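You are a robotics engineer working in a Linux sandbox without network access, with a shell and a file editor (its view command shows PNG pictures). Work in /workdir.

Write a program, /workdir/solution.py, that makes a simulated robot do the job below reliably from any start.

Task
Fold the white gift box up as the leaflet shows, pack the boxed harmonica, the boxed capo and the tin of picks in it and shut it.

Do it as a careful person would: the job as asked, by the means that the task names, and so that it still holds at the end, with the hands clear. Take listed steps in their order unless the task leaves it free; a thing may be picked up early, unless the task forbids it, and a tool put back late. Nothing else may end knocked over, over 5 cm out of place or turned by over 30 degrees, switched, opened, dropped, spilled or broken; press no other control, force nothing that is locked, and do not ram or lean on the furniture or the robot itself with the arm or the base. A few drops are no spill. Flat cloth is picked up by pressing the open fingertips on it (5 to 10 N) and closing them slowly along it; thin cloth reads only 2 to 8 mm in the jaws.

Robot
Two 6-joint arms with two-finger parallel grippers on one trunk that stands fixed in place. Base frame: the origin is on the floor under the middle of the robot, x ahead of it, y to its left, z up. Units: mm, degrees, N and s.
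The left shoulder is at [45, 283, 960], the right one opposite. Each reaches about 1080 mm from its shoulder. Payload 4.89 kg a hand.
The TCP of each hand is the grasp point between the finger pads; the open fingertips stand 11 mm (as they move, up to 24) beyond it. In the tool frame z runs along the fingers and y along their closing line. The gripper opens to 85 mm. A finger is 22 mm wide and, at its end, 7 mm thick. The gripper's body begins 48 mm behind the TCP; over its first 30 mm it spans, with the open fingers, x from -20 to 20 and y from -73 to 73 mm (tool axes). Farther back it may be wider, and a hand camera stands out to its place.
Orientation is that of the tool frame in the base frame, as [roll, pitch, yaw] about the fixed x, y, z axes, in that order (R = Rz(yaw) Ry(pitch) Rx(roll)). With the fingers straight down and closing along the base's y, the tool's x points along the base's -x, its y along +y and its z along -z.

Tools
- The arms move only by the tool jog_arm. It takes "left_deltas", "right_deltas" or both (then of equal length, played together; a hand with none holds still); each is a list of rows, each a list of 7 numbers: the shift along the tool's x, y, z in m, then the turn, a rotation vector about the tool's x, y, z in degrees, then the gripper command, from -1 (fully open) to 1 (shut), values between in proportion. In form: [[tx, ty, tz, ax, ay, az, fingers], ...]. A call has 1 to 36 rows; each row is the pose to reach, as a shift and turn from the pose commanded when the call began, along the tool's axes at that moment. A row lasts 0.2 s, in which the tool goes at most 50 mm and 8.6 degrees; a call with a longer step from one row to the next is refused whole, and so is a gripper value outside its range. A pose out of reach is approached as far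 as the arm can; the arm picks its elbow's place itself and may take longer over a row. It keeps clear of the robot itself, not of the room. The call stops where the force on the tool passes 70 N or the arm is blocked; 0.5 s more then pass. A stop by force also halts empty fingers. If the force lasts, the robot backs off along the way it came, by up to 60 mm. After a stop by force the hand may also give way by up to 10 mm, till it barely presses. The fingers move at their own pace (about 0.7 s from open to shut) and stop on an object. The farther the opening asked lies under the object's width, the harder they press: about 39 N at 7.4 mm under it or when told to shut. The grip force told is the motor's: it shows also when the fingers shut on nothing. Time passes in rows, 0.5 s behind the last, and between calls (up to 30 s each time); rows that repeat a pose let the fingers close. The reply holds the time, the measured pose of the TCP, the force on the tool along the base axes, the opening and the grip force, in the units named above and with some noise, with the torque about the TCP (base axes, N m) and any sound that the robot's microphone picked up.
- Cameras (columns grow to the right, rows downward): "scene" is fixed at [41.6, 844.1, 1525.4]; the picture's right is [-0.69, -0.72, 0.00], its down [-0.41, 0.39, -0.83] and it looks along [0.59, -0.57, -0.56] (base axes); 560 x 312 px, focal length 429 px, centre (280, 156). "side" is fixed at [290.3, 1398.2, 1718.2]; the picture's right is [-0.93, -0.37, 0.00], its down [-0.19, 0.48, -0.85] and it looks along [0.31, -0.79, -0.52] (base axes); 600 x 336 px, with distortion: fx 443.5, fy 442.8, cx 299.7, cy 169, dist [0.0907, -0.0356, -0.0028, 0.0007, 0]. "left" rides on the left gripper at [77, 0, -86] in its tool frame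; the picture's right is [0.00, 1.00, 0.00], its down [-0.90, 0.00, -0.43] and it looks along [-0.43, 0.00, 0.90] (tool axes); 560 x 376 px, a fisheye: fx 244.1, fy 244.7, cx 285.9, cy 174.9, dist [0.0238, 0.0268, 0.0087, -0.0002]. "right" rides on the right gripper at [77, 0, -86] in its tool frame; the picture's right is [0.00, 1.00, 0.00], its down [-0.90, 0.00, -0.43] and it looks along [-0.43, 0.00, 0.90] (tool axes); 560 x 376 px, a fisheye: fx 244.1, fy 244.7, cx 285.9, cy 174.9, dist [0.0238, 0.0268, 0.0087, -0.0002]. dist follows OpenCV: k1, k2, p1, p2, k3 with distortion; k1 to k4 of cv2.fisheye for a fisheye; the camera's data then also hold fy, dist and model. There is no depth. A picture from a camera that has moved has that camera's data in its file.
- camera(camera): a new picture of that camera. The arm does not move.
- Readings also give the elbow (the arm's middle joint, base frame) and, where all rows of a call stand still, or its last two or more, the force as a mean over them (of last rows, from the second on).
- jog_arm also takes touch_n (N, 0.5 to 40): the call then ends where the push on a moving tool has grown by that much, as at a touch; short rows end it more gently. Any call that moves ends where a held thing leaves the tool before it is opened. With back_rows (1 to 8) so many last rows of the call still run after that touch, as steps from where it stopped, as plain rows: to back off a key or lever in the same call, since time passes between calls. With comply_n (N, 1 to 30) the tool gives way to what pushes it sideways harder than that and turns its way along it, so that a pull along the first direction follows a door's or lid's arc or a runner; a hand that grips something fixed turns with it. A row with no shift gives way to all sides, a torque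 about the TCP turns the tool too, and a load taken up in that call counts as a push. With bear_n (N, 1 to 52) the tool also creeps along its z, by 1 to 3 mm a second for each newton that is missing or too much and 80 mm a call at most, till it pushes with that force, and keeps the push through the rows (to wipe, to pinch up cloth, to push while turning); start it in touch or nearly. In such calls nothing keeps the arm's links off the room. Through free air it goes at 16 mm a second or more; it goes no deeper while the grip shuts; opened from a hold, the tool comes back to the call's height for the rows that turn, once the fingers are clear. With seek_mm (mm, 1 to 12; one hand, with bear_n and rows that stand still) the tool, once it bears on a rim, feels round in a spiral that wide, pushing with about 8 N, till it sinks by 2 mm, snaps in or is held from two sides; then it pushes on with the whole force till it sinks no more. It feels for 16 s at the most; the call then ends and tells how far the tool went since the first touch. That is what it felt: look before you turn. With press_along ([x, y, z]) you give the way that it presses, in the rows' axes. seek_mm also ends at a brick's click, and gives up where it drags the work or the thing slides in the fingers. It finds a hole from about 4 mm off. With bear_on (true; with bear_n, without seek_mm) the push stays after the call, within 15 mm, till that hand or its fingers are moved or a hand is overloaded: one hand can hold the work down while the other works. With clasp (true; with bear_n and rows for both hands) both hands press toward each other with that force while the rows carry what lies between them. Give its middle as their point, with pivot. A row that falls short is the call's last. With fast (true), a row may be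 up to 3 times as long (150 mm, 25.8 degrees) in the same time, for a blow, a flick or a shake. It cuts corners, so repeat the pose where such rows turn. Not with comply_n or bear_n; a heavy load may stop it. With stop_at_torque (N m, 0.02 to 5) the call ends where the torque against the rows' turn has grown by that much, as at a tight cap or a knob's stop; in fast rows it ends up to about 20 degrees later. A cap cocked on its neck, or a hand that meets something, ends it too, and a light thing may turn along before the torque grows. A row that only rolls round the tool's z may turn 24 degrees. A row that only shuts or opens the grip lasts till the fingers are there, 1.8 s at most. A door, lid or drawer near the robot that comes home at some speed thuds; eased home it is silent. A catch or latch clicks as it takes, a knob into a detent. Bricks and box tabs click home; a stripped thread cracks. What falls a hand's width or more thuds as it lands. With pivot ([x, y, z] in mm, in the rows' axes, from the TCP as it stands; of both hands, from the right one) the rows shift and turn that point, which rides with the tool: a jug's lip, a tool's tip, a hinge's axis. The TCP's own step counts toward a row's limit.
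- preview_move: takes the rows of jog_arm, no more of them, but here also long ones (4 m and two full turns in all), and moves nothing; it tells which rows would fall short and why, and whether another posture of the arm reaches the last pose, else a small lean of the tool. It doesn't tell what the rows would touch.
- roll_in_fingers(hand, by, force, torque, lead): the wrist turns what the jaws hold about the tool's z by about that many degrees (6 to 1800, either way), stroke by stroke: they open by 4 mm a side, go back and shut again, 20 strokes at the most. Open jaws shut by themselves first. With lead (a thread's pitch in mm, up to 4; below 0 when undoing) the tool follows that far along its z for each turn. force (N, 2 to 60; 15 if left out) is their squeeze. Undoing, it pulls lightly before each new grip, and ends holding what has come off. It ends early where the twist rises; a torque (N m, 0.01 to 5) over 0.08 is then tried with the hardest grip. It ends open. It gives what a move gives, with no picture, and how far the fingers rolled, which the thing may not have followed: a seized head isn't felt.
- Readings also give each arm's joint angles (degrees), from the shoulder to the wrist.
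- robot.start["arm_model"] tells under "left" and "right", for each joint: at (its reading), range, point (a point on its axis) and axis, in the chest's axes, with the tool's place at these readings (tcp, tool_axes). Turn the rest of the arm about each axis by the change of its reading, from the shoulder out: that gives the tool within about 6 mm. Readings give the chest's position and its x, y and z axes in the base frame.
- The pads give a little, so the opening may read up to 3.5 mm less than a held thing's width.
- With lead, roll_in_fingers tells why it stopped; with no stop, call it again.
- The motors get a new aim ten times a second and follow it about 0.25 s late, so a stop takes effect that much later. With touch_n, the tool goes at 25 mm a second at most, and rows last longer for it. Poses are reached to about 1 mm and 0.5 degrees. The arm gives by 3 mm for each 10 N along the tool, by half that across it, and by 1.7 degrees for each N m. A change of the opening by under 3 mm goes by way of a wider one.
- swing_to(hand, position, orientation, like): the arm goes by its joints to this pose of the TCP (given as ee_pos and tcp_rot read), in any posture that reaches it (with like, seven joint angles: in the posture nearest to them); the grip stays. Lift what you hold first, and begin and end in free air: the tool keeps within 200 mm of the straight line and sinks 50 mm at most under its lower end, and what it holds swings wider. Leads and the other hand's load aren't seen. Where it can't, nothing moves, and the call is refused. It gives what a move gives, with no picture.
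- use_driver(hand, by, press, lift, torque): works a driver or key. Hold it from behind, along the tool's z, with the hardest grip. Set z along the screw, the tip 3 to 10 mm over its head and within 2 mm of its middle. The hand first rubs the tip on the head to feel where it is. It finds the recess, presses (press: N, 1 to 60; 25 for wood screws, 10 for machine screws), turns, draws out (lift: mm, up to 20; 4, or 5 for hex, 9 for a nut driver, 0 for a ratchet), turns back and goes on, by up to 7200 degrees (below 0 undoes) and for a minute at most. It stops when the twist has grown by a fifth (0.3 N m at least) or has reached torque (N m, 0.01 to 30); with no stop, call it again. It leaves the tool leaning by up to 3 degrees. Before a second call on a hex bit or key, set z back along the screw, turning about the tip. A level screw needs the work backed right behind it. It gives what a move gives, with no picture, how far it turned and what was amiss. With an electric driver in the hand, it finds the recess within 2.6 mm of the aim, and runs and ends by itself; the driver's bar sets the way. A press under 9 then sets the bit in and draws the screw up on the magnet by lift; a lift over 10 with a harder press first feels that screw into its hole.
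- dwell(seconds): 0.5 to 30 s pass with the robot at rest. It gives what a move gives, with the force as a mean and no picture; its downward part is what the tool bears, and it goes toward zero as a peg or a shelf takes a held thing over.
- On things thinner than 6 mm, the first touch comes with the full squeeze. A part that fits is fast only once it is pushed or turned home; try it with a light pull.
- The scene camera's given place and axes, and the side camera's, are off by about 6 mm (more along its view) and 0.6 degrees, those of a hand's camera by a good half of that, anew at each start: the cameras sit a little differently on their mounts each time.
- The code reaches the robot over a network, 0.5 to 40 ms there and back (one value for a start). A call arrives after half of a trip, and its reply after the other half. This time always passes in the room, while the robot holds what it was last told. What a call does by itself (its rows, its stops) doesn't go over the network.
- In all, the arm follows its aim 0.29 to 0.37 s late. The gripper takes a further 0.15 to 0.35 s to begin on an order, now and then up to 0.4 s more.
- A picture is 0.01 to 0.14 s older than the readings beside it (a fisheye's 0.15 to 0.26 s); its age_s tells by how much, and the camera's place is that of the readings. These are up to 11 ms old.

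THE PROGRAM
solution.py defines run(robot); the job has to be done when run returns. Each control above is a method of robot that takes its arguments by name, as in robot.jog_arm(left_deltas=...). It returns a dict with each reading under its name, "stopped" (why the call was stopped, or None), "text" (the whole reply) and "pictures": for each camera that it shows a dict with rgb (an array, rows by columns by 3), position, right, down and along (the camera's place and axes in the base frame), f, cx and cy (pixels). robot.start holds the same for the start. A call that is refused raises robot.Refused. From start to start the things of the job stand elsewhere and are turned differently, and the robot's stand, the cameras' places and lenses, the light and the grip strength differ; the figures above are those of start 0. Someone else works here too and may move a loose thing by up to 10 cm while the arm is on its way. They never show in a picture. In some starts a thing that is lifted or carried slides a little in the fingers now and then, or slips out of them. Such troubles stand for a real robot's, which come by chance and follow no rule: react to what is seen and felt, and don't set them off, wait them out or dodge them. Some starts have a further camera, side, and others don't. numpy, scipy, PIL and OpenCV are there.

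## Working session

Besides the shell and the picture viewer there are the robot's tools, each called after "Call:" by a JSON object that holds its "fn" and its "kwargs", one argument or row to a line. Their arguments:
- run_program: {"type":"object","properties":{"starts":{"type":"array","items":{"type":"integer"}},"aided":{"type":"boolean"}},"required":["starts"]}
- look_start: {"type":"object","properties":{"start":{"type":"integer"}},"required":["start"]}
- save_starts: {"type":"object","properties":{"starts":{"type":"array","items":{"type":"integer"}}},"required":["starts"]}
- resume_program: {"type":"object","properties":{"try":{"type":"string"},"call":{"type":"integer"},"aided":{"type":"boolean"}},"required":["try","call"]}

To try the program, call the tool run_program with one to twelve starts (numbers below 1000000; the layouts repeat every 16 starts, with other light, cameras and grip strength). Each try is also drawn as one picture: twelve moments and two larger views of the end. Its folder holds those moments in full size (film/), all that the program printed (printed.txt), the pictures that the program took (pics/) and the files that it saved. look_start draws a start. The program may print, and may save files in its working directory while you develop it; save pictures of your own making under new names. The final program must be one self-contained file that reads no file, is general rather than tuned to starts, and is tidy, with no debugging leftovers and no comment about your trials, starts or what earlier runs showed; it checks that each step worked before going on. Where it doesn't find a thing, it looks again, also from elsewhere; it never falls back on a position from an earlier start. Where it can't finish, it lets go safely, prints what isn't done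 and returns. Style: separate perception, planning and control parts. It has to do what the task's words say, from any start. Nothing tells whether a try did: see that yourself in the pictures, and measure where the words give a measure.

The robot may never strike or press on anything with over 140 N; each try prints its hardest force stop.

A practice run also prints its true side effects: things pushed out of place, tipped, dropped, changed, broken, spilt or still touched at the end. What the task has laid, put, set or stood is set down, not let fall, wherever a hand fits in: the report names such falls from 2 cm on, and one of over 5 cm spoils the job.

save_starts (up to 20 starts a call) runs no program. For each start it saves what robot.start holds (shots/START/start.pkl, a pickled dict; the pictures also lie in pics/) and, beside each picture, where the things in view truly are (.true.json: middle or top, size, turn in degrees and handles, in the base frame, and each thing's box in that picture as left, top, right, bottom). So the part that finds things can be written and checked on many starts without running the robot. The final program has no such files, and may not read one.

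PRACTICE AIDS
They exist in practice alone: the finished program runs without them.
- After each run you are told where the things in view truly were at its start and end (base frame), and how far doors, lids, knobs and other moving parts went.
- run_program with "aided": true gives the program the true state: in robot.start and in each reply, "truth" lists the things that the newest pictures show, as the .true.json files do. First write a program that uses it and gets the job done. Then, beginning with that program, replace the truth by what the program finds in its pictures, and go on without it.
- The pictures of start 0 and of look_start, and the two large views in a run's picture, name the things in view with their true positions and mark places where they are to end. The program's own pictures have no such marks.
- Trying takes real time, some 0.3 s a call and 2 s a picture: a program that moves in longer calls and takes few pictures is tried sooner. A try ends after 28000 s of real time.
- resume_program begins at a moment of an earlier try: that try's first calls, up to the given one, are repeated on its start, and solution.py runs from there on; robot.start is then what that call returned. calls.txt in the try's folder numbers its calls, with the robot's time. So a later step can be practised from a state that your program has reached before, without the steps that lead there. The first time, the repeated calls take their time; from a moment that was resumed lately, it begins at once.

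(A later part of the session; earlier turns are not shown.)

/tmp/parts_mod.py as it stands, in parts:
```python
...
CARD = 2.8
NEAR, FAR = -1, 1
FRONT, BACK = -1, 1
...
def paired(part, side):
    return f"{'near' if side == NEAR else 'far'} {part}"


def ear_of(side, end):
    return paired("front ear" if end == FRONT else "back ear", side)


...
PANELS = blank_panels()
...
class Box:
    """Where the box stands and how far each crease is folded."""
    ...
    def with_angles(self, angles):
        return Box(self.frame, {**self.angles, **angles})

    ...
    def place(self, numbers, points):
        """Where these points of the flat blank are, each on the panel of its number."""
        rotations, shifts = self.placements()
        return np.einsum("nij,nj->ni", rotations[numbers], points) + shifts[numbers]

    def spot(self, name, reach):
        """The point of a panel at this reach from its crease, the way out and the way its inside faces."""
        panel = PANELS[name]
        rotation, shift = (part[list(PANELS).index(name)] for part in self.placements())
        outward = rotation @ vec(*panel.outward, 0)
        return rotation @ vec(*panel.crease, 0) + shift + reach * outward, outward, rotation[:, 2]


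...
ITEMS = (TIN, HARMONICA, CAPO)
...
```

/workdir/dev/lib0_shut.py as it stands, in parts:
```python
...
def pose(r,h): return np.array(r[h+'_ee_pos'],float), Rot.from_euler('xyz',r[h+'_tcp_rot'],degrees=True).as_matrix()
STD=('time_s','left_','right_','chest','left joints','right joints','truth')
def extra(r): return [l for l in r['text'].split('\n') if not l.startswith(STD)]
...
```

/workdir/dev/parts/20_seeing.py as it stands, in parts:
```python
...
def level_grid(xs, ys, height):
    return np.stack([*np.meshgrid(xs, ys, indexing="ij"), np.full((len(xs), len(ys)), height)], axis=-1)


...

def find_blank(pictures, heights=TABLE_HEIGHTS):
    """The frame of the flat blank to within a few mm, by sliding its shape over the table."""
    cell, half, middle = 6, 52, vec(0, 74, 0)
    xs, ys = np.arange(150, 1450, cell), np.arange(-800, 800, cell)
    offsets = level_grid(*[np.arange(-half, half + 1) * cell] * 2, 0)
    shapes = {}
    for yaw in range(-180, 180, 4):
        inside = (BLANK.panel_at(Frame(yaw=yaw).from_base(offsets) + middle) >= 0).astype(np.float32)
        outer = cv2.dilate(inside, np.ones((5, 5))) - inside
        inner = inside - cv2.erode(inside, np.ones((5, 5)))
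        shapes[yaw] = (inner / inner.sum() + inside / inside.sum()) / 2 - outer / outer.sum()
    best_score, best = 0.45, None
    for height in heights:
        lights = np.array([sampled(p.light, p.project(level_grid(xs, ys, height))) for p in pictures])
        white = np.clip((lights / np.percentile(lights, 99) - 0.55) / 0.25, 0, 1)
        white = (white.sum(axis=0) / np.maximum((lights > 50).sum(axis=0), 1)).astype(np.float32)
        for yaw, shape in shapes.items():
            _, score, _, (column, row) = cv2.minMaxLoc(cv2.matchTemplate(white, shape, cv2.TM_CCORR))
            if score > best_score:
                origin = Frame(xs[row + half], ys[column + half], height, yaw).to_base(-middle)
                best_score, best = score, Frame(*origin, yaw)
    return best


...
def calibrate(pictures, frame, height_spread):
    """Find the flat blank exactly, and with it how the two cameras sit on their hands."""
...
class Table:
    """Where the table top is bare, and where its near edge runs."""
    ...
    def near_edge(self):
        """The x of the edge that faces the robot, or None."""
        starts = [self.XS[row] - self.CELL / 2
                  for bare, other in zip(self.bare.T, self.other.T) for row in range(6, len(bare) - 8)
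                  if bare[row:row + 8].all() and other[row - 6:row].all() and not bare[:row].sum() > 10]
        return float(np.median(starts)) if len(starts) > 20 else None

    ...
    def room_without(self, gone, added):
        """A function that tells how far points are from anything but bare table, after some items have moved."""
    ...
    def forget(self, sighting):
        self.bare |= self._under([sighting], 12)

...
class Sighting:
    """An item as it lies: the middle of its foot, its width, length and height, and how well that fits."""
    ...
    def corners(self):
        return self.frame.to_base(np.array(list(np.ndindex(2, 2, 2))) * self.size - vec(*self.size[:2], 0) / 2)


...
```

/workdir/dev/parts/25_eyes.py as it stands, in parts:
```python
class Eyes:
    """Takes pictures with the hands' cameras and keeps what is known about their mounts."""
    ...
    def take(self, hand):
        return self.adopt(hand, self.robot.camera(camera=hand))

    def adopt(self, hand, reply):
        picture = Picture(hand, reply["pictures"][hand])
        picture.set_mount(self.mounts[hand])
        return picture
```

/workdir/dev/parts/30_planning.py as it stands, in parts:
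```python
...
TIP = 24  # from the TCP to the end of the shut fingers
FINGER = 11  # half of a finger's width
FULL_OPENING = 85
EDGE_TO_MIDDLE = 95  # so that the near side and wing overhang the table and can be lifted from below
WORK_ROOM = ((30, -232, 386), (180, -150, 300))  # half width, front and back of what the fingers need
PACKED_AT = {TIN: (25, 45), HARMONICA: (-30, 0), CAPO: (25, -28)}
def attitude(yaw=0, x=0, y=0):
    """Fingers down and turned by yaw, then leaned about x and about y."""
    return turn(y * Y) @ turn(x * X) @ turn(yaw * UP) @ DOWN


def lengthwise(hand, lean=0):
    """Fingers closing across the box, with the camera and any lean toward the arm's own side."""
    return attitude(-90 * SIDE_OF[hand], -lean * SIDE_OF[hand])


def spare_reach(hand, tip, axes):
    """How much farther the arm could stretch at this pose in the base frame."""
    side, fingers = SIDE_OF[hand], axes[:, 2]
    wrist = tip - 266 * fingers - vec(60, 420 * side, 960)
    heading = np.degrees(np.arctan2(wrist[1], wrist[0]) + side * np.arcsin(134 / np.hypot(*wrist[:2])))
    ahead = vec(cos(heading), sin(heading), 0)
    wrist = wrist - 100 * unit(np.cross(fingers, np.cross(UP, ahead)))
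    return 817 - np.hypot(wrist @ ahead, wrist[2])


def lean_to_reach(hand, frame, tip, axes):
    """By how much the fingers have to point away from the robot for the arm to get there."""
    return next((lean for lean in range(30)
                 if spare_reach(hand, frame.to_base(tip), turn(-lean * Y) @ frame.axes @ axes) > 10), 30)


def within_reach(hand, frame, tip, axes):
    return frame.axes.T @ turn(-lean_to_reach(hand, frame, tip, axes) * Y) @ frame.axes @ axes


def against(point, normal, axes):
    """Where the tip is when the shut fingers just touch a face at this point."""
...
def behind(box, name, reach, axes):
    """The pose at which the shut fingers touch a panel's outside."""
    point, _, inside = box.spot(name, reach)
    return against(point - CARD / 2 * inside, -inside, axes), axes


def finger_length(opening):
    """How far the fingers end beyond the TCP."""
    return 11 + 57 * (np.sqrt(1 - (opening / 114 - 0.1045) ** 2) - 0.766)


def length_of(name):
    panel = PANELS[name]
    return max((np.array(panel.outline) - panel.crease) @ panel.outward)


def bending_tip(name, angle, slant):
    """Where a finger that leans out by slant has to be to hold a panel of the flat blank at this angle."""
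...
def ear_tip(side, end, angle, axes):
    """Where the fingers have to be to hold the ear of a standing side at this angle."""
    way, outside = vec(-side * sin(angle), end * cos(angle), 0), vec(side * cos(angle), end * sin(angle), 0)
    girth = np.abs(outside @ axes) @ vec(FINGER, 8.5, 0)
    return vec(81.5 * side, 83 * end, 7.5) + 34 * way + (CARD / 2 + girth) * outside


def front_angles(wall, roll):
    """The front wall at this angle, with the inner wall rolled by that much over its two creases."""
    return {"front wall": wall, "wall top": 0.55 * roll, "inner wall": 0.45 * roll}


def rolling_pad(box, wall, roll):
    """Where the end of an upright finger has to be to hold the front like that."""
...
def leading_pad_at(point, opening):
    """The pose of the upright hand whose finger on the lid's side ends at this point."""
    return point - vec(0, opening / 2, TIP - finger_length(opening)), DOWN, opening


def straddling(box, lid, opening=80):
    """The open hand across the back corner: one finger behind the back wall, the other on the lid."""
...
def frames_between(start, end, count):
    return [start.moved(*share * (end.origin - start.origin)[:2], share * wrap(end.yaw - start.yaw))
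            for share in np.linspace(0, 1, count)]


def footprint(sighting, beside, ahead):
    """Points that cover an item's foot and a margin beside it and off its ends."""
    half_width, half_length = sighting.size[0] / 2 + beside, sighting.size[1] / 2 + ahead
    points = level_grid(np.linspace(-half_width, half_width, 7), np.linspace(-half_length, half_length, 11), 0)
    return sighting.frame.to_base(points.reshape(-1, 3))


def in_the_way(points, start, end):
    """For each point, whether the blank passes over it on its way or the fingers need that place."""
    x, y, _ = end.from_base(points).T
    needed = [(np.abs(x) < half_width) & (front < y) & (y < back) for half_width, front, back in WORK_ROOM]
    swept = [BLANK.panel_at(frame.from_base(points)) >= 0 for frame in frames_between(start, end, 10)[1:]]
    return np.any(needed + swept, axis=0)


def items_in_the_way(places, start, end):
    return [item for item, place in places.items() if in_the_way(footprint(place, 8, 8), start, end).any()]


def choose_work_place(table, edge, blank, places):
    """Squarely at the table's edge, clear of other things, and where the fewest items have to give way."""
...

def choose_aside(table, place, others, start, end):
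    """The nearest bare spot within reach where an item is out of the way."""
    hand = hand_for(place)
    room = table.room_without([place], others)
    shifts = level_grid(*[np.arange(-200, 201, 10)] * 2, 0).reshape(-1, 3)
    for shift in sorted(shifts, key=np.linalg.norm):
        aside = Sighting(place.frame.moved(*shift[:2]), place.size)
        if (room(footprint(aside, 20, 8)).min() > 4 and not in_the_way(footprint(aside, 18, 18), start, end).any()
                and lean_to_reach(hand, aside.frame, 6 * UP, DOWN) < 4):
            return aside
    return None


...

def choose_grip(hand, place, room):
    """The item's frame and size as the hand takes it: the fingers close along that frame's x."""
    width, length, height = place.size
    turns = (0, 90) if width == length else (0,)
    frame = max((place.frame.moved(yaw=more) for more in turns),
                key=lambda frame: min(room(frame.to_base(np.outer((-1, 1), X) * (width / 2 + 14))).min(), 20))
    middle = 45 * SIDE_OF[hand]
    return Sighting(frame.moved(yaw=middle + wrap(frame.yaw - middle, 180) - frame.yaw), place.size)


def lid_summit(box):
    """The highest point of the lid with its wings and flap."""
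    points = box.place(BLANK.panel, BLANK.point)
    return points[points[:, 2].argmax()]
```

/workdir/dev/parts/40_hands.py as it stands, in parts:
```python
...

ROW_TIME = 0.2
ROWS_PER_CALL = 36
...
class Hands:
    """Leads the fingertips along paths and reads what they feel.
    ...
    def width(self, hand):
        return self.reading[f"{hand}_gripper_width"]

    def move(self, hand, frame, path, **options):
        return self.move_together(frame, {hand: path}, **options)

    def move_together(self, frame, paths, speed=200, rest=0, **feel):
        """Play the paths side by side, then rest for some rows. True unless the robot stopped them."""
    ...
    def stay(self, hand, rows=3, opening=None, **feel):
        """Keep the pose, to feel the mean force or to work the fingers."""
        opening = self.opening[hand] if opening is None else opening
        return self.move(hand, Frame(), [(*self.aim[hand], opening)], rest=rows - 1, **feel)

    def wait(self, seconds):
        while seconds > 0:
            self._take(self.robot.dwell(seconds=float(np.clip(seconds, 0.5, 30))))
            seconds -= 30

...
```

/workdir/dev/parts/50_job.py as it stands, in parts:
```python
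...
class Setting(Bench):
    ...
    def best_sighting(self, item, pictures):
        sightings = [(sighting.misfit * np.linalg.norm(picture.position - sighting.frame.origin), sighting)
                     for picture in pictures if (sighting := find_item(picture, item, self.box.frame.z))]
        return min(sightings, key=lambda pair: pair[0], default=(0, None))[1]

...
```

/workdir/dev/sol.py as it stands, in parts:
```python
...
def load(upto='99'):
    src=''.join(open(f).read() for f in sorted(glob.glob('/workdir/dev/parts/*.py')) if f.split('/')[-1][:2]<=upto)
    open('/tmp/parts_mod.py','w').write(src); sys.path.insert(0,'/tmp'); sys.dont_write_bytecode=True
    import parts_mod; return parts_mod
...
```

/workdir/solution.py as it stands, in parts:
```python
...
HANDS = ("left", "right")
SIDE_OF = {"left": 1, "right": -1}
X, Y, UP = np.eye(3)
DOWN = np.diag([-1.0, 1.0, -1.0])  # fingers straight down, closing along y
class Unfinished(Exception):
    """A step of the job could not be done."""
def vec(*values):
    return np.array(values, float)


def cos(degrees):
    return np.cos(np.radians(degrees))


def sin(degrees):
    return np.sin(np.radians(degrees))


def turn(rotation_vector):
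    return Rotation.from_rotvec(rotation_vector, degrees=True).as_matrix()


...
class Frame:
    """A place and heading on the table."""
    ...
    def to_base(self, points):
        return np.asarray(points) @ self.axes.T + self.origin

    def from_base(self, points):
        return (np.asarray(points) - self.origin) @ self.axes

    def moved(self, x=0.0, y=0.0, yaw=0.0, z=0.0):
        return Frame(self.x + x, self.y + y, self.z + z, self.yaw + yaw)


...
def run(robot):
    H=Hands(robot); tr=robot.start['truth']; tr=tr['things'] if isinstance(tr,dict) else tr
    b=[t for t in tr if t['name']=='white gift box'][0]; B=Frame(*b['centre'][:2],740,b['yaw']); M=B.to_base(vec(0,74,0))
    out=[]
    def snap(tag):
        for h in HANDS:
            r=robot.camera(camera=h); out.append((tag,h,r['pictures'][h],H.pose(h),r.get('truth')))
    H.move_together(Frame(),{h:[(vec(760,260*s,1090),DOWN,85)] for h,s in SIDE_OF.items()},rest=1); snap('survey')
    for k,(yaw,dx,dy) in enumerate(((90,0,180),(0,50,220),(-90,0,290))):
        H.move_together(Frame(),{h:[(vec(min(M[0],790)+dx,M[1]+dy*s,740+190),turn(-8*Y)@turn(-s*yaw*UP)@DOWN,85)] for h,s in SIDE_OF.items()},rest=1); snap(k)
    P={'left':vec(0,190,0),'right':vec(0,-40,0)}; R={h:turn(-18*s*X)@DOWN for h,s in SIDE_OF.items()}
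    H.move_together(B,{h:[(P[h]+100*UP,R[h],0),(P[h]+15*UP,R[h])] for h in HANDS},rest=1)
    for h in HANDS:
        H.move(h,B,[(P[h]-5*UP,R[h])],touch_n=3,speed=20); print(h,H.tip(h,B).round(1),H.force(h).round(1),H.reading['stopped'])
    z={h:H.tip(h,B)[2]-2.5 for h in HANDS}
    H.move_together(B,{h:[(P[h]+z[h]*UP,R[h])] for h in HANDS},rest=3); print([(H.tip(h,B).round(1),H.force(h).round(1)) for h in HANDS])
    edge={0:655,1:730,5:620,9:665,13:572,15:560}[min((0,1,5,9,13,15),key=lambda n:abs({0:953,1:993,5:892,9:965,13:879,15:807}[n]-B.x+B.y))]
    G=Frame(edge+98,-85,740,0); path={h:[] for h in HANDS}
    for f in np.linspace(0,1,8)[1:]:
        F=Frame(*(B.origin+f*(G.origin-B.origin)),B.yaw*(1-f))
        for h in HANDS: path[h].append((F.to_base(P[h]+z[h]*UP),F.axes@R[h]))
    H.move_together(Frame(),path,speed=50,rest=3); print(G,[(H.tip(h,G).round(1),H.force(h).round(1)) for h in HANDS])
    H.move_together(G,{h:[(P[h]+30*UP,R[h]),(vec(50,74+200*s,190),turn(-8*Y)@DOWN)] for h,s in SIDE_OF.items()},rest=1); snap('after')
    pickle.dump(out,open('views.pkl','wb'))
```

```bash
cd /workdir; cat > dev/parts/45_bench.py <<'E'
class Bench:
    """The hands, the eyes and what is known of the things, with the moves that all steps share.

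    Poses are in the box frame unless another frame is given.
    """

    def __init__(self, robot):
        self.hands, self.eyes = Hands(robot), Eyes(robot)
        self.box = self.table = self.holder = None
        self.places = {}

    def angle(self, name):
        return self.box.angles.get(name, 0)

    def tip(self, hand):
        return self.hands.tip(hand, self.box.frame)

    def force(self, hand):
        return self.hands.force(hand, self.box.frame)

    def go(self, hand, path, **options):
        return self.hands.move(hand, self.box.frame, path, **options)

    def reachable(self, hand, tip, axes, *opening):
        return (tip, within_reach(hand, self.box.frame, tip, axes), *opening)

    def clear_height(self, hand):
        """A height at which the fingertips pass over what stands on this hand's side."""
        return max(110, lid_summit(self.box)[2] + 30) if hand == "left" else 110

    def travel(self, hand, tip, axes, opening, height=None, frame=None):
        """Go up, across and down to a pose through free air."""
        if frame:
            tip, axes = self.box.frame.from_base(frame.to_base(tip)), self.box.frame.axes.T @ frame.axes @ axes
        height = height or self.clear_height(hand)
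        start, start_axes = self.hands.pose(hand, self.box.frame)
        up, over = (vec(*point[:2], max(point[2], height)) for point in (start, tip))
        path = [self.reachable(hand, up, start_axes), self.reachable(hand, over, axes, opening), self.reachable(hand, tip, axes)]
        if abs(heading(axes) - heading(start_axes)) > 120:
            path.insert(1, self.reachable(hand, (up + over) / 2, attitude((heading(axes) + heading(start_axes)) / 2)))
        if not self.go(hand, path, rest=1):
            raise Unfinished(f"the {hand} hand met something on its way")

    def touch_down(self, hand, point, axes):
        """Lower the shut fingers onto a point. Gives by how much they stopped above it."""
        resting = against(point, UP, axes)[2]
        above = np.inf
        for _ in range(TRIES):
            self.go(hand, [(vec(*point[:2], resting - 6), axes)], speed=20, touch_n=3)
            before, above = above, self.tip(hand)[2] - resting
            if above < 1.5 or before - above < 0.7:
                break
        return above

    def hold(self, hand, point, force, lean=33):
        """Pin the box down with the shut fingers; the push stays while the other hand works."""
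        self.let_go()
        axes = within_reach(hand, self.box.frame, point, lengthwise(hand, lean))
        self.travel(hand, point + 20 * UP, axes, 0)
        if abs(self.touch_down(hand, point, axes)) > 8:
            raise Unfinished("the box is not under the hand that should hold it")
        self.holder = hand
        self.hands.stay(hand, 17, bear_n=force, bear_on=True, press_along=(-self.hands.aim[hand][1][2]).tolist())
        if self.force(hand)[2] < 0.6 * force:
            raise Unfinished("the box cannot be held down")

    def let_go(self):
        if self.holder:
            tip, axes = self.hands.pose(self.holder)
            self.hands.move(self.holder, Frame(), [(tip + 45 * UP, axes)], rest=1)
            self.hands.aim[self.holder] = self.hands.pose(self.holder)
            self.holder = None

    def look(self, hand, y, ranges=None):
        """Look down on the box and bring its place and the angles in ranges up to date."""
        height = max(160, self.clear_height(hand))
        for x, back, up in ((0, 0, 0), (-40, 0, 25), (0, 50, 50)):
            self.travel(hand, vec(x, y + back * SIDE_OF[hand], height + up), lengthwise(hand), FULL_OPENING)
            if self.glance(ranges):
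                return
        raise Unfinished("the box cannot be made out")

    def glance(self, ranges=None, hands=HANDS):
        """Bring the box up to date from where the hands are. False if it does not show well enough."""
        pictures = [self.eyes.take(hand) for hand in hands]
        for span in (0, 36, 110):
            box, met = track_box(self.box, pictures, ranges or {}, span)
            if met >= 90:
                self.box = box
                return True
        return False


E
sed -i 's/^ROW_TIME = 0.2/TRIES = 4\nROW_TIME = 0.2/' dev/parts/40_hands.py
python3 - <<'E'
s=open('/workdir/dev/parts/30_planning.py').read()
s=s.replace('''def spare_reach(''','''def heading(axes):
    """The yaw of an attitude."""
    return np.degrees(np.arctan2(-axes[1, 0], -axes[0, 0]))


def spare_reach(''')
open('/workdir/dev/parts/30_planning.py','w').write(s)
E
cat > dev/parts/50_setting.py <<'E'
# ---------------------------------------------------------------------------- the job: finding and placing the blank


def survey(bench):
    """Find the blank, the table and the items, and learn how the cameras sit."""
    hands, eyes = bench.hands, bench.eyes

    def view_from(x, y, spread, z, yaw=0, lean=0):
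        paths = {hand: [(vec(x, y + spread * side, z), attitude(-side * yaw, y=-lean), FULL_OPENING)]
                 for hand, side in SIDE_OF.items()}
        hands.move_together(Frame(), paths, rest=1)
        return [eyes.take(hand) for hand in HANDS]

    for x in (760, 680, 820):
        pictures = view_from(x, 0, 260, 1090)
        if frame := find_blank(pictures):
            break
    else:
        raise Unfinished("no flat blank is to be seen")
    x, y, _ = frame.to_base(74 * Y)
    for yaw, ahead, spread in ((90, 0, 180), (0, 50, 220), (-90, 0, 290)):
        pictures += view_from(min(x, 790) + ahead, y, spread, frame.z + 190, yaw, lean=8)
    bench.box, _, met = calibrate(pictures, frame, 10)
    if met < 500:
        raise Unfinished("the blank cannot be measured")

    hover_over_blank(bench)
    above = min(bench.touch_down(hand, point, axes) for hand, (point, axes) in sliding_grips(bench).items())
    height = bench.box.frame.moved(z=above + PAD_GIVE)
    bench.box, eyes.mounts, _ = calibrate(pictures, height if abs(above) < 2 else bench.box.frame, 0.2)
    pictures += [eyes.adopt(hand, eyes.robot.start) for hand in HANDS]
    bench.table = Table(pictures, bench.box)
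    rise_from_blank(bench)
    for item in ITEMS:
        bench.places[item] = best_sighting(pictures, item, bench.box.frame.z) or search(bench, item)


def sliding_grips(bench):
    if cos(bench.box.frame.yaw) < 0.3:
        raise Unfinished("the blank lies the wrong way round for the arms")
    points = (vec(0, 190, CARD), vec(0, -40, CARD))
    return {hand: (point, attitude(x=-18 * SIDE_OF[hand])) for hand, point in zip(HANDS, points)}


def hover_over_blank(bench):
    for hand, (point, axes) in sliding_grips(bench).items():
        if abs(heading(bench.hands.pose(hand, bench.box.frame)[1])) > 120:
            bench.go(hand, [(bench.tip(hand), DOWN)])
    paths = {hand: [bench.reachable(hand, point + 120 * UP, axes, 0), (point + 20 * UP, axes)]
             for hand, (point, axes) in sliding_grips(bench).items()}
    bench.hands.move_together(bench.box.frame, paths, rest=1)


def rise_from_blank(bench):
    """Raise both hands and find the blank anew."""
    paths = {hand: [(bench.tip(hand) + 30 * UP, bench.hands.pose(hand, bench.box.frame)[1]),
                    bench.reachable(hand, vec(0, 74 + 130 * side, 180), lengthwise(hand), FULL_OPENING)]
             for hand, side in SIDE_OF.items()}
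    bench.hands.move_together(bench.box.frame, paths, rest=1)
    pictures = [bench.eyes.take(hand) for hand in HANDS]
    box, met = track_box(bench.box, pictures, {}, 24)
    if met < 300 and (frame := find_blank(pictures, [bench.box.frame.z])):
        box, met = max((box, met), track_box(Box(frame), pictures, {}), key=lambda fit: fit[1])
    if met < 200:
        raise Unfinished("the blank is lost from sight")
    bench.box = box


def position_blank(bench):
    """Slide the blank to the table's edge, after moving aside any item that is in its way."""
    edge = bench.table.near_edge()
    if edge is None:
        raise Unfinished("the table's edge is not to be seen")
    goal = choose_work_place(bench.table, edge, bench.box.frame, bench.places)
    if blocking := items_in_the_way(bench.places, bench.box.frame, goal):
        for item in blocking:
            move_aside(bench, item, goal)
        for hand, side in SIDE_OF.items():
            bench.travel(hand, vec(0, 74 + 130 * side, 180), lengthwise(hand), FULL_OPENING)
        bench.glance()
    for _ in range(2 * TRIES):
        x, y, _ = bench.box.frame.origin - goal.origin
        if abs(x) < 3.5 and abs(y) < 6 and abs(bench.box.frame.yaw) < 1.2:
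            return
        slide_blank(bench, goal)
    raise Unfinished("the blank does not follow the fingers")


def slide_blank(bench, goal):
    hover_over_blank(bench)
    frames = frames_between(bench.box.frame, goal, 8)
    paths = {hand: [(frame.to_base(against(point, UP, axes) - 6 * UP), frame.axes @ axes) for frame in frames]
             for hand, (point, axes) in sliding_grips(bench).items()}
    bench.hands.move_together(Frame(), {hand: path[:1] for hand, path in paths.items()}, speed=40, rest=2)
    bench.hands.move_together(Frame(), paths, speed=40, rest=2)
    bench.box = Box(goal)
    rise_from_blank(bench)


E
cat > dev/parts/55_folding.py <<'E'
# ---------------------------------------------------------------------------- the job: folding

LATCHED = {"front wall": 90, "wall top": 79, "inner wall": 100}


def lift_edge(bench, hand, name, length, axes, push):
    """Catch a flat panel's cut edge with a fingertip and raise it, pushing toward its crease all the way."""
    crease, out, _ = Box(Frame()).spot(name, 0)
    start = (crease + (length + FINGER + 5) * out) * (1, 1, 0)
    bench.travel(hand, start + 12 * UP, axes, 0)
    if bench.touch_down(hand, start, axes) > 1.5:
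        return False

    def felt_at(tip, angle):
        bench.go(hand, [(tip, axes)], rest=3)
        return bench.force(hand) @ radial(angle)

    def radial(angle):
        return out * cos(angle) + UP * sin(angle)

    tip = first = start + bench.tip(hand)[2] * UP - (5 + 0.3 * push) * out
    felt = felt_at(tip, 0)
    for step in range(4):
        if felt > push - 1.5 or (step == 2 and felt < 2):
            break
        tip = first = tip - 0.4 * (push - felt) * out
        felt = felt_at(tip, 0)
    angles = (0, 3, 7, 12, 18, 24, 30, 37, 44)
    for before, angle in zip(angles, angles[1:]):
        if felt < 2:
            break
        tip = tip + length * (radial(angle) - radial(before)) - np.clip(0.3 * (push - felt), -1, 2) * radial(angle)
        felt = felt_at(tip, angle)
    clear = (0.45 * push + 7) * out
    bench.go(hand, [(tip + clear, axes), (first + clear + 10 * UP, axes)] if felt >= 2 else [(tip + clear + 20 * UP, axes)])
    return felt >= 2


def fold_panel(bench, hand, name, top, seconds, enough, push):
    """Fold a panel of the flat blank over to top and keep it there, so that it springs back to stand."""
    crease, out, _ = Box(Frame()).spot(name, 0)
    side, sideways = out[0], -20 * SIDE_OF[hand]
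    far_lean = max(5, lean_to_reach(hand, bench.box.frame, bending_tip(name, 0, 0) + 15 * out, attitude(x=sideways)))

    def pose(angle):
        if not side:
            return bending_tip(name, angle, 0), lengthwise(hand)
        lean = np.interp(angle, (40, 90), (35, 0)) if side == NEAR else np.interp(angle, (60, 120), (far_lean, 5))
        return bending_tip(name, angle, -side * lean), attitude(x=sideways, y=-lean)

    for _ in range(TRIES + 1):
        if side == NEAR or bench.angle(name) > 12 or lift_edge(bench, hand, name, length_of(name), pose(0)[1], push):
            angles = np.append(np.arange(max(bench.angle(name) - 35, 0), top, 10), top)
            tip, axes = pose(angles[0])
            if np.linalg.norm(bench.tip(hand) - tip) > 40:
                bench.travel(hand, tip + 14 * out, axes, 0)
            if bench.go(hand, [(tip + 5 * out, axes), *map(pose, angles)], rest=4):
                bench.hands.wait(seconds)
            bench.go(hand, [pose(angle) for angle in range(top - 10, 59, -10)])
        ears = {ear: (-40, 10) for ear, panel in PANELS.items() if panel.parent == name}
        bench.look(hand, VIEWPOINT[name], {name: (0, 110), **ears})
        if bench.angle(name) >= enough:
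            return
    raise Unfinished(f"the {name} does not stay up")


VIEWPOINT = {"near side": -60, "far side": -60, "near wing": 290, "far wing": 290, "flap": 340}


def fold_sides(bench):
    bench.hold("left", vec(0, 30, CARD), 45, lean=35)
    for side in (NEAR, FAR):
        fold_panel(bench, "right", paired("side", side), top=156, seconds=60, enough=86, push=16)


def fold_ear(bench, hand, side, end):
    """Sweep the ear of a standing side far into the box, so that it springs back to square."""
    name, upright = ear_of(side, end), attitude(x=-24 * end, y=-4 * side)

    def pose(angle):
        axes = within_reach(hand, bench.box.frame, ear_tip(side, end, angle, upright), upright)
        return ear_tip(side, end, angle, axes), axes

    for attempt in range(TRIES):
        beside = bench.reachable(hand, vec(132 * side, 108 * end, 10), upright)
        bench.travel(hand, beside[0] + 50 * UP, beside[1], 0)
        bench.go(hand, [beside], touch_n=8)
        if bench.tip(hand)[2] < 14:
            bench.go(hand, [pose(angle) for angle in np.linspace(-20, 160, 12)], rest=4 + 10 * attempt)
            bench.go(hand, [pose(angle) for angle in np.linspace(160, 62, 6)])
        bench.look(hand, 80 * end, {name: (-30, 110)})
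        if bench.angle(name) >= 75:
            return
    raise Unfinished(f"the {name} does not stay in")


def fold_front_ears(bench):
    for side in (FAR, NEAR):
        fold_ear(bench, "right", side, FRONT)


def insist(bench, hand, path, rest=3):
    """Play a path to its end, though the robot takes card that slides in the fingers for a lost load."""
    for _ in range(TRIES):
        if bench.go(hand, path, rest=rest) or "left the tool" not in bench.hands.reading["stopped"]:
            return
        path = path[-1:]


def roll_over(bench, hand, opening):
    """Bring the front wall up and the inner wall over the ears, ending with a finger on either side."""
    def pad(wall, roll, opening):
        return leading_pad_at(rolling_pad(bench.box, wall, roll), opening)

    if bench.angle("front wall") > 25:
        y = bench.box.spot("wall top", 0)[0][1] + 36
        bench.travel(hand, *leading_pad_at(vec(0, y, 85), opening))
        bench.go(hand, [leading_pad_at(vec(0, y, z), opening) for z in (65, 55, 45, 33)]
                 + [leading_pad_at(vec(0, ahead, 33), opening) for ahead in np.linspace(y, -45, 5)])
        return True
    if not lift_edge(bench, hand, "wall top", 55.5, lengthwise(hand), 13):
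        return False
    bench.go(hand, [leading_pad_at(vec(0, y, z), 0) for y, z in ((-216, 30), (-216, 12), (-212, 1.5))])
    bench.go(hand, [pad(*front, 0) for front in ((3, 18), (8, 28), (12, 40), (15, 50), (18, 60), (22, 68), (30, 72), (40, 75))])
    bench.go(hand, [pad(40, 75, opening)], rest=3)
    bench.go(hand, [pad(*front, opening) for front in ((50, 78), (60, 81), (70, 84), (78, 87), (85, 90))], rest=3)
    bench.go(hand, [leading_pad_at(vec(0, -45, z), opening) for z in (52, 44, 36)], rest=3)
    return True


def latch(bench, hand, opening):
    """Pinch the rolled wall, lean the hand so that its palm bears on the wall's top, and press the tabs home."""
    insist(bench, hand, [leading_pad_at(vec(0, -45, z), opening) for z in (28, 18, 8)])
    openings = (opening, 37, 30, 24, 18, 12)
    for wide, narrow in zip(openings, openings[1:]):
        tip = vec(0, -88.5 + (wide + narrow) / 4, 8 - TIP + finger_length(narrow))
        insist(bench, hand, [(tip, DOWN, wide), (tip, DOWN, narrow)], rest=1)
    leaning = attitude(y=-45)
    insist(bench, hand, [(vec(0, -83, 8), DOWN, 12), (vec(0, -83, 8), DOWN, 3)])
    insist(bench, hand, [(vec(0, -83, 8), DOWN, 13)])
    insist(bench, hand, [(vec(0, -83, 24), attitude(y=-10)), (vec(0, -83, 26), leaning)], rest=1)
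    insist(bench, hand, [(vec(0, -83, 21), leaning), (vec(0, -83, 17), leaning)], rest=1)
    insist(bench, hand, [(vec(0, -83, 17), leaning, 8.5)], rest=1)
    bench.hands.heard.clear()
    for z in range(13, -16, -4):
        insist(bench, hand, [(vec(0, -83, z), leaning)])
        clicks = sum(sound.count("click") for sound in bench.hands.heard)
        if clicks >= 2 or bench.force(hand)[2] > 52:
            break
    insist(bench, hand, [(vec(0, -83, 13), leaning)], rest=0)
    insist(bench, hand, [(vec(0, -83, 13), leaning, 30)], rest=1)
    bench.go(hand, [(vec(0, -83, 90), leaning)])
    return clicks > 0


def lock_front(bench):
    """Stand the front wall up and roll the inner wall over the ears until its tabs click into the floor."""
    for _ in range(TRIES + 1):
        if not roll_over(bench, "right", 44):
            bench.look("right", -80)
            continue
        clicked = latch(bench, "right", 44)
        bench.box = bench.box.with_angles(LATCHED if clicked else front_angles(52, 102))
        bench.look("right", -80, {"front wall": (0, 96)})
        if clicked and bench.angle("front wall") > 70:
            bench.box = bench.box.with_angles(LATCHED)
            return
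    raise Unfinished("the tabs of the front wall do not catch")


def hand_over(bench, point, force):
    """Let the right hand take over the holding, with the left one out of its way."""
    bench.let_go()
    if bench.tip("left")[1] < point[1] + 150:
        bench.travel("left", vec(0, point[1] + 170, 160), lengthwise("left"), FULL_OPENING)
    bench.hold("right", point, force, lean=30)


def fold_back_ears(bench):
    hand_over(bench, vec(0, -25, CARD), 25)
    for side in (NEAR, FAR):
        fold_ear(bench, "left", side, BACK)


def fold_wings_and_flap(bench):
    """They only give to a fingertip while the lid lies on the table."""
    hand_over(bench, vec(0, 170, CARD), 45)
    for side in (NEAR, FAR):
        fold_panel(bench, "left", paired("wing", side), top=170, seconds=2, enough=87, push=14)
    fold_panel(bench, "left", "flap", top=140, seconds=0, enough=62, push=14)


def push_lid(bench, poses, seconds=0):
    """Push the lid from behind through these angles of back wall and lid, and ease it back."""
    axes = attitude(90, -45)
    path = [behind(bench.box.with_angles({"back wall": wall, "lid": lid}), "lid", 135 - lid / 3, axes) for wall, lid in poses]
    under = path[0][0] + vec(0, 3, -15)
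    bench.travel("left", under + vec(0, 65, 25), axes, 0)
    bench.go("left", [(under + 25 * Y, axes), (under, axes), *path], rest=3)
    bench.hands.wait(seconds)
    bench.go("left", [*path[::-2], (under, axes), (under + 25 * Y, axes), (under + vec(0, 65, 25), axes)])


def raise_back_wall(bench):
    """Lift the lid by its flap, then push it upright from behind."""
    hand_over(bench, vec(0, -25, CARD), 25)
    for _ in range(TRIES):
        flap = bench.angle("flap")

        def grip(wall, reach=18):
            bent = flap - 0.45 * wall
            return bench.box.with_angles({"back wall": wall, "flap": bent}).spot("flap", reach)[0], attitude(x=wall + bent - 90)

        if bench.angle("back wall") < 12:
            bench.travel("left", *grip(0, 80), 36)
            bench.go("left", [grip(0, 50), grip(0)], rest=1)
            bench.hands.stay("left", 3, opening=0)
            insist(bench, "left", [grip(wall) for wall in range(5, 61, 5)])
            insist(bench, "left", [grip(wall) for wall in range(50, 19, -10)])
            bench.hands.stay("left", 2, opening=36)
            bench.go("left", [grip(20, 70)])
            bench.look("left", 330, {"back wall": (0, 40), "flap": (40, 90)})
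        if bench.angle("back wall") >= 9:
            push_lid(bench, [(wall, 0) for wall in np.linspace(bench.angle("back wall") + 5, 92, 8)])
            bench.look("left", 330, {"back wall": (0, 70), "lid": (0, 20)})
        if bench.angle("back wall") >= 25:
            return
    raise Unfinished("the back wall does not come up")


E
cat > dev/parts/60_packing.py <<'E'
# ---------------------------------------------------------------------------- the job: packing


def search(bench, item):
    """Look for an item in the box and over the table on either side of it."""
    middle = bench.box.frame
    spots = [(0, 420), (0, -420), (0, -20), (-70, 360), (-70, -360), (80, 330), (80, -330), (0, 520), (0, -520)]
    side = np.sign(bench.places[item].frame.y) if item in bench.places else 1
    for x, y in sorted(spots, key=lambda spot: side * spot[1] < -20):
        hand = "left" if y > 0 else "right"
        tip = vec(min(middle.x, 780) + x, y, middle.z + max(bench.clear_height("left"), 200))
        bench.travel(hand, tip, DOWN, FULL_OPENING, frame=Frame())
        if sighting := find_item(bench.eyes.take(hand), item, middle.z):
            return sighting
    raise Unfinished(f"the {item.name} is not to be seen")


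def room_around(bench, item):
    return bench.table.room_without([bench.places[item]], [place for other, place in bench.places.items() if other != item])


def close_in(bench, item):
    """Bring an open hand just over the item and see that it still lies there. Gives the hand and the grip."""
    for attempt in range(2 * TRIES):
        hand, room = hand_for(bench.places[item], bench.box), room_around(bench, item)
        grip = choose_grip(hand, bench.places[item], room)
        bench.travel(hand, vec(25 * (attempt % 2), -45 * SIDE_OF[hand], 110), lengthwise(hand), FULL_OPENING, frame=grip.frame)
        seen = find_item(bench.eyes.take(hand), item, bench.box.frame.z)
        if seen is None:
            bench.places[item] = search(bench, item)
            continue
        bench.places[item], grip = seen, choose_grip(hand, seen, room)
        if hand_for(seen, bench.box) != hand:
            continue
        above = vec(0, 0, max(grip.size[2] + 25, 70 * is_in_box(seen, bench.box)))
        bench.travel(hand, above, lengthwise(hand), min(grip.size[0] + 18, FULL_OPENING), 110, grip.frame)
        again = find_item(bench.eyes.take(hand), item, bench.box.frame.z)
        if again is None and attempt > 0 or again and np.linalg.norm(again.frame.origin - seen.frame.origin) < 5:
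            return hand, grip
        bench.places[item] = again or seen
    raise Unfinished(f"the {item.name} cannot be made out from close by")


def pick_up(bench, item):
    """Gives the hand that has the item, the grip, and the hand's pose in the grip's frame."""
    for attempt in range(TRIES):
        hand, grip = close_in(bench, item)
        axes = within_reach(hand, grip.frame, 5 * UP, lengthwise(hand))
        lowest = abs(axes[2, 1]) * (grip.size[0] / 2 + 15) + abs(axes[2, 0]) * FINGER
        tip = vec(0, (0, 0, 0.15, -0.15)[attempt] * grip.size[1], 4 + lowest + CARD * is_in_box(grip, bench.box))
        bench.hands.move(hand, grip.frame, [(vec(*tip[:2], bench.hands.tip(hand, grip.frame)[2]), axes), (tip, axes)], touch_n=8)
        if bench.hands.tip(hand, grip.frame)[2] < tip[2] + 4:
            bench.hands.stay(hand, 2, opening=0)
            if -5 < bench.hands.width(hand) - grip.size[0] < 2:
                bench.table.forget(bench.places[item])
                return hand, grip, (tip, axes)
            bench.hands.stay(hand, 2, opening=min(grip.size[0] + 24, FULL_OPENING))
    raise Unfinished(f"the {item.name} cannot be picked up")


def carry(bench, hand, grip, frame, path):
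    """True if the item is still in the fingers at the end of the path."""
    path = [(tip, within_reach(hand, frame, tip, axes)) for tip, axes in path]
    return bench.hands.move(hand, frame, path, speed=150, rest=1) and bench.hands.width(hand) > grip.size[0] - 8


def set_down(bench, hand, grip, frame, tip, axes):
    """Lower the item till it touches and let go of it, unless it has landed on something."""
    axes = within_reach(hand, frame, tip, axes)
    for force in (4, 8, 12):
        bench.hands.move(hand, frame, [(tip - 3 * UP, axes)], touch_n=force)
        above = bench.hands.tip(hand, frame)[2] - tip[2]
        if above < 4:
            break
    if above < 14:
        bench.hands.stay(hand, 2, opening=min(grip.size[0] + 12, FULL_OPENING))
    return above < 14


def move_aside(bench, item, goal):
    """Move an item to a bare spot where neither the blank nor the fingers will meet it."""
    for _ in range(TRIES):
        hand, grip, (tip, axes) = pick_up(bench, item)
        aside = choose_aside(hand, grip, room_around(bench, item), bench.box.frame, goal) or grip
        shift = grip.frame.from_base(aside.frame.origin)
        lift = 14 * UP if np.linalg.norm(shift) < 70 else 30 * UP
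        if carry(bench, hand, grip, grip.frame, [(tip + lift, axes), (tip + lift + shift, axes)]):
            set_down(bench, hand, grip, aside.frame, tip, axes)
        bench.hands.stay(hand, 2, opening=min(grip.size[0] + 12, FULL_OPENING))
        bench.travel(hand, vec(0, -45 * SIDE_OF[hand], 110), lengthwise(hand), FULL_OPENING, frame=aside.frame)
        bench.places[item] = find_item(bench.eyes.take(hand), item, goal.z) or search(bench, item)
        if item not in items_in_the_way(bench.places, bench.box.frame, goal):
            return
    raise Unfinished(f"the {item.name} cannot be moved out of the way")


def pack(bench, item):
    """Set an item down in its place in the box and see that it lies there."""
    for _ in range(TRIES):
        hand, grip, (tip, axes) = pick_up(bench, item)
        frame, height = bench.box.frame, bench.clear_height(hand) if hand == "left" else 80
        start, held = bench.hands.pose(hand, frame)
        level = lengthwise(hand) @ turn(-np.degrees(np.arcsin(axes[2, 0])) * Y)
        end = vec(*PACKED_AT[item], CARD + 4) + tip[1] * Y
        path = [(vec(*start[:2], height), held), (vec(*end[:2], 75), level)]
        if hand == "left":
            path.insert(1, (vec(end[0], lid_summit(bench.box)[1] - 70, height), level))
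        if carry(bench, hand, grip, frame, path) and not set_down(bench, hand, grip, frame, end, level):
            carry(bench, hand, grip, frame, [*path[::-1], (start + 20 * UP, held)])
            set_down(bench, hand, grip, grip.frame, tip, axes)
        bench.hands.stay(hand, 2, opening=min(grip.size[0] + 12, FULL_OPENING))
        if hand == "left":
            bench.travel(hand, vec(0, 330, height), lengthwise(hand), FULL_OPENING)
        bench.look("right", -30)
        bench.places[item] = find_item(bench.eyes.take("right"), item, frame.z + CARD) or search(bench, item)
        if lies_well(bench.places[item], bench.box):
            return
    raise Unfinished(f"the {item.name} does not get into the box")


def pack_items(bench):
    bench.let_go()
    bench.look("right", -30)
    for item in ITEMS:
        pack(bench, item)


E
cat > dev/parts/70_shutting.py <<'E'
# ---------------------------------------------------------------------------- the job: shutting


def lower_lid(bench):
    """The left hand braces the back wall and lowers the lid while the right one tucks the flap in."""
    tip, axes, opening = straddling(bench.box, 45)
    bench.travel("left", tip + vec(0, 170, 30), axes, opening)
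    bench.go("left", [(tip + vec(0, y, z), axes) for y, z in ((150, 15), (110, 10), (60, 12), (30, 10), (10, 4), (0, 0))])
    bench.go("left", [straddling(bench.box, lid) for lid in (50, 55)], rest=2)
    bench.let_go()
    tucking = lengthwise("left", -50)

    def on_flap(lid, flap):
        return behind(bench.box.with_angles({"back wall": 90, "lid": lid, "flap": flap}), "flap", 24, tucking)

    bench.go("right", [(vec(0, -135, 90), lengthwise("right", 35)), (vec(0, -135, 100), attitude(0, 45)), (vec(0, -135, 100), tucking)])
    bench.go("left", [straddling(bench.box, lid) for lid in (60, 65)], rest=2)
    bench.go("right", [on_flap(65, flap) for flap in (45, 60, 75, 90, 105)], rest=2)
    for lid in (70, 74, 76.5):
        paths = {"left": [straddling(bench.box, lid)], "right": [on_flap(lid, 106)]}
        bench.hands.move_together(bench.box.frame, paths, rest=3)
    pressing = lengthwise("left", -25)
    tip = on_flap(76.5, 106)[0]
    bench.go("right", [(tip - 15 * Y, tucking), (tip + vec(0, -15, 45), tucking), (vec(0, -60, 120), pressing), (vec(0, -60, 85), pressing)])
    bench.go("right", [(vec(0, -60, 56), pressing)], touch_n=10)
    bench.go("right", [(vec(0, -60, 120), pressing)])
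    tip, axes, _ = straddling(bench.box, 76.5)
    bench.go("left", [(tip + vec(0, 10, 20), axes), (tip + vec(0, 50, 100), axes), (tip + vec(0, 200, 160), axes)])


def shut(bench):
    for _ in range(TRIES):
        bench.hold("right", vec(0, -85, 53), 15, lean=35)
        wall, lid = bench.angle("back wall"), bench.angle("lid")
        push_lid(bench, [(up, lid) for up in np.linspace(wall - 3, 90, 7)] + [(90, down) for down in np.linspace(lid, 48, 6)], 30)
        bench.box = bench.box.with_angles({"back wall": 45, "lid": 23})
        lower_lid(bench)
        bench.box = bench.box.with_angles({"back wall": 89, "lid": 92, "flap": 88, **{paired("wing", side): 90 for side in (NEAR, FAR)}})
        bench.look("right", -60, {"lid": (60, 100)})
        return
    raise Unfinished("the lid does not stay shut")


def withdraw(bench):
    """Set down anything that is held and take the hands up and away from the box."""
    bench.let_go()
    for hand, side in SIDE_OF.items():
        tip, axes = bench.hands.pose(hand)
        clear = vec(min(tip[0], 720), side * max(side * tip[1], 260), max(tip[2], 1020))
        bench.hands.move(hand, Frame(), [(tip + 60 * UP, axes), (clear, axes)])


STEPS = (
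    ("finding the things", survey),
    ("placing the blank", position_blank),
    ("the sides", fold_sides),
    ("the front ears", fold_front_ears),
    ("the front wall", lock_front),
    ("the back ears", fold_back_ears),
    ("the wings and the flap", fold_wings_and_flap),
    ("the back wall", raise_back_wall),
    ("packing", pack_items),
    ("shutting the lid", shut),
)


def run(robot):
    bench = Bench(robot)
    for index, (_, step) in enumerate(STEPS):
        try:
            step(bench)
        except (Unfinished, robot.Refused) as trouble:
            print(f"Stopped: {trouble}. Not done: {', '.join(name for name, _ in STEPS[index:])}.")
            break
    else:
        print("The box is folded, packed and shut.")
    withdraw(bench)
E
python3 - <<'E'
s=open('/workdir/dev/parts/30_planning.py').read()
old=s[s.index("def choose_aside("):s.index("def choose_grip(")]
new='''def choose_aside(hand, place, room, start, end):
    """The nearest bare spot within reach where an item is out of the way."""
    shifts = level_grid(*[np.arange(-200, 201, 10)] * 2, 0).reshape(-1, 3)
    for shift in sorted(shifts, key=np.linalg.norm):
        aside = Sighting(place.frame.moved(*shift[:2]), place.size)
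        if (room(footprint(aside, 20, 8)).min() > 4 and not in_the_way(footprint(aside, 18, 18), start, end).any()
                and lean_to_reach(hand, aside.frame, 6 * UP, DOWN) < 4):
            return aside
    return None


def is_in_box(place, box):
    return bool((np.abs(box.frame.from_base(place.frame.origin)[:2]) < 85).all())


def lies_well(place, box):
    """Whether an item is on the box's floor and clear of the wings' way down."""
    return bool((np.abs(box.frame.from_base(place.corners())) < (72, 77, 48)).all())


def hand_for(place, box):
    return "left" if box.frame.from_base(place.frame.origin)[1] > 90 else "right"


'''
s=s.replace(old,new).replace("FULL_OPENING = 85\n","PAD_GIVE = 0.9  # by which a fingertip sinks in at a light touch\nFULL_OPENING = 85\n")
open('/workdir/dev/parts/30_planning.py','w').write(s)
s=open('/workdir/dev/parts/20_seeing.py').read()
s+='''def best_sighting(pictures, item, level):
    """The sighting that is nearest and fits best, or None."""
    sightings = [((1 + sighting.misfit) * np.linalg.norm(picture.position - sighting.frame.origin) ** 2, sighting)
                 for picture in pictures if (sighting := find_item(picture, item, level))]
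    return min(sightings, key=lambda pair: pair[0], default=(0, None))[1]


'''
open('/workdir/dev/parts/20_seeing.py','w').write(s)
E
cat > dev/tail.py <<'E'


# ======== dev only
import pickle as _pk, base64 as _b64, zlib as _z, time as _time, traceback as _tb, json as _json
_LOG=open('log.txt','w')
def _say(*a): print(*a,file=_LOG,flush=True)
def _ab(n): return ''.join(w[0] for w in n.replace('left','near').replace('right','far').replace('lid wing','wing').replace('lid flap','flap').split())
class _Spy:
    def __init__(s,robot):
        s.r=robot; s.start=robot.start; s.Refused=robot.Refused; s.n=_FIRST; s.T={}; s.fresh={}; s.t=0; s.last=robot.start; s.pics=[]
    def _note(s,r):
        s.n+=1; s.t=r.get('time_s',s.t); tr=r.get('truth') or []; tr=tr['things'] if isinstance(tr,dict) else tr
        return {t['name']:t for t in tr}
    def camera(s,**k):
        r=s.r.camera(**k); t=s._note(r); s.fresh.update(t); s.pics.append((s.n,k['camera'],t)); return r
    def dwell(s,**k): r=s.r.dwell(**k); s._note(r); return r
    def jog_arm(s,**k):
        r=s.r.jog_arm(**k); s._note(r); s.last=r
        ex=[l[:110] for l in r['text'].split('\n') if not l.startswith(('time_s','left_','right_','chest','left joints','right joints','truth'))]
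        B=_B[0]; fr=B.box.frame if B.box else Frame(); old=B.hands.reading; B.hands.reading=r
        _say('  #%d %.1f'%(s.n,s.t),' | '.join('%s %s F%s w%.0f'%(h[0],B.hands.tip(h,fr).round(1),B.hands.force(h,fr).round(1),B.hands.width(h)) for h in HANDS if h+'_deltas' in k),*ex)
        B.hands.reading=old; return r
_B=[None]
def _report(tag,met=''):
    B=_B[0]; S=B.hands.robot; T=S.fresh; S.fresh={}; b=T.get('white gift box'); f=B.box.frame
    tr={_ab(n[15:]):t['now'] for n,t in T.items() if 'now' in t}; es={_ab(n):a for n,a in B.box.angles.items()}
    _say('%s #%d (%.1f %.1f %.1f)'%(tag,S.n,f.x,f.y,f.yaw),'err(%.1f %.1f %.1f)'%(f.x-b['centre'][0],f.y-b['centre'][1],f.yaw-b['yaw']) if b else '',met,
         ' '.join('%s=%s/%s'%(k,'%.0f'%es[k] if k in es else '-','%.0f'%tr[k] if k in tr else '?') for k in sorted(set(tr)|set(es)) if abs(es.get(k,0))>1 or abs(tr.get(k,0))>2))
_track=track_box; _FITS=[]; _MET=[0]
def track_box(box,pictures,ranges,span=0):
    out=_track(box,pictures,ranges,span); _MET.append(out[1]); S=_B[0].hands.robot
    _FITS.append(dict(n=S.n,k=len(pictures),frame=tuple(box.frame.__dict__.values()),angles=box.angles,ranges=ranges,span=span,mounts=_B[0].eyes.mounts,truth=dict(S.fresh))); return out
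def _wrap(f,tag):
    def g(*a,**k):
        del _MET[:]; r=f(*a,**k); _report(tag,list(_MET)); return r
    return g
Bench.glance=_wrap(Bench.glance,'LOOK'); rise_from_blank=_wrap(rise_from_blank,'RISE')
_find=find_item
def find_item(picture,item,level):
    s=_find(picture,item,level); S=_B[0].hands.robot
    t=[x for n,x in S.pics[-1][2].items() if item.name in n] if S.pics else []
    if _B[0].table is not None and len(_B[0].places)==3:
        _say('ITEM #%d'%S.n,item.name,s and '(%.1f %.1f %.0f) %s fit %.1f'%(s.frame.x,s.frame.y,s.frame.yaw,s.size,s.misfit),'true',[(x['centre'],x['yaw'],x['tilt']) for x in t])
    return s
def _pack_state(B):
    fr=lambda f:tuple(f.__dict__.values())
    return dict(frame=fr(B.box.frame),angles=B.box.angles,mounts=B.eyes.mounts,holder=B.holder,aim=B.hands.aim,opening=B.hands.opening,
        places={i.name:(fr(p.frame),p.size) for i,p in B.places.items()},bare=np.packbits(B.table.bare),other=np.packbits(B.table.other),reading={k:v for k,v in B.hands.reading.items() if k not in('pictures','truth')})
def _unpack(B,s):
    B.box=Box(Frame(*s['frame']),s['angles']); B.eyes.mounts=s['mounts']; B.holder=s['holder']; B.hands.aim=s['aim']; B.hands.opening=s['opening']; B.hands.reading=s['reading']
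    B.places={i:Sighting(Frame(*s['places'][i.name][0]),s['places'][i.name][1]) for i in ITEMS}
    T=B.table=Table.__new__(Table); T.height=B.box.frame.z; T.grid=level_grid(T.XS,T.YS,T.height); n=T.grid[...,0].size
    T.bare,T.other=(np.unpackbits(s[k])[:n].reshape(T.grid.shape[:2])>0 for k in ('bare','other'))
def run(robot):
    np.set_printoptions(suppress=True); S=_Spy(robot)
    if _STATE: st=_pk.loads(_z.decompress(_b64.b64decode(_STATE))); S.start={**robot.start,**st['reading']}
    B=_B[0]=Bench(S)
    if _STATE: _unpack(B,st)
    done=[]
    try:
        for i,(name,step) in enumerate(STEPS):
            if i<_FROM or i>_TO: continue
            _say('== %d %s'%(i,name)); step(B); done.append('%d:%.0fs'%(i,S.t))
            _pk.dump((S.n,_pack_state(B)),open('state%d.pkl'%(i+1),'wb'))
        print('OK',*done)
    except Exception as e:
        _say(_tb.format_exc()); print('FAILED after',*done,'|',repr(e))
    _pk.dump(_FITS,open('fits.pkl','wb')); _pk.dump(S.pics,open('truths.pkl','wb'))
    if _TO>=len(STEPS)-1: withdraw(B)
E
cat > dev/b <<'E'
#!/usr/bin/env python3
# b [to] | b final | b RUNDIR from to
import sys,glob,pickle,base64,zlib
a=sys.argv[1:]; src=''.join(open(f).read() for f in sorted(glob.glob('/workdir/dev/parts/*.py')))
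if a!=['final']:
    first,state,fr,to=0,'',0,int(a[-1]) if a else 99
    if len(a)==3:
        d=glob.glob('/workdir/runs/'+a[0]+'*')[0]; fr=int(a[1]); first,st=pickle.load(open(f'{d}/state{fr}.pkl','rb')); state=base64.b64encode(zlib.compress(pickle.dumps(st))).decode()
        print('resume',d,'call',first)
    src+=f'\n_FIRST,_FROM,_TO,_STATE={first},{fr},{to},{state!r}\n'+open('/workdir/dev/tail.py').read()
open('/workdir/solution.py','w').write(src); compile(src,'solution.py','exec')
E
chmod +x dev/b; dev/b final; python3 -m pyflakes solution.py 2>&1 | head; wc -l solution.py
```

```text
python3.13: No module named pyflakes
1679 solution.py
```

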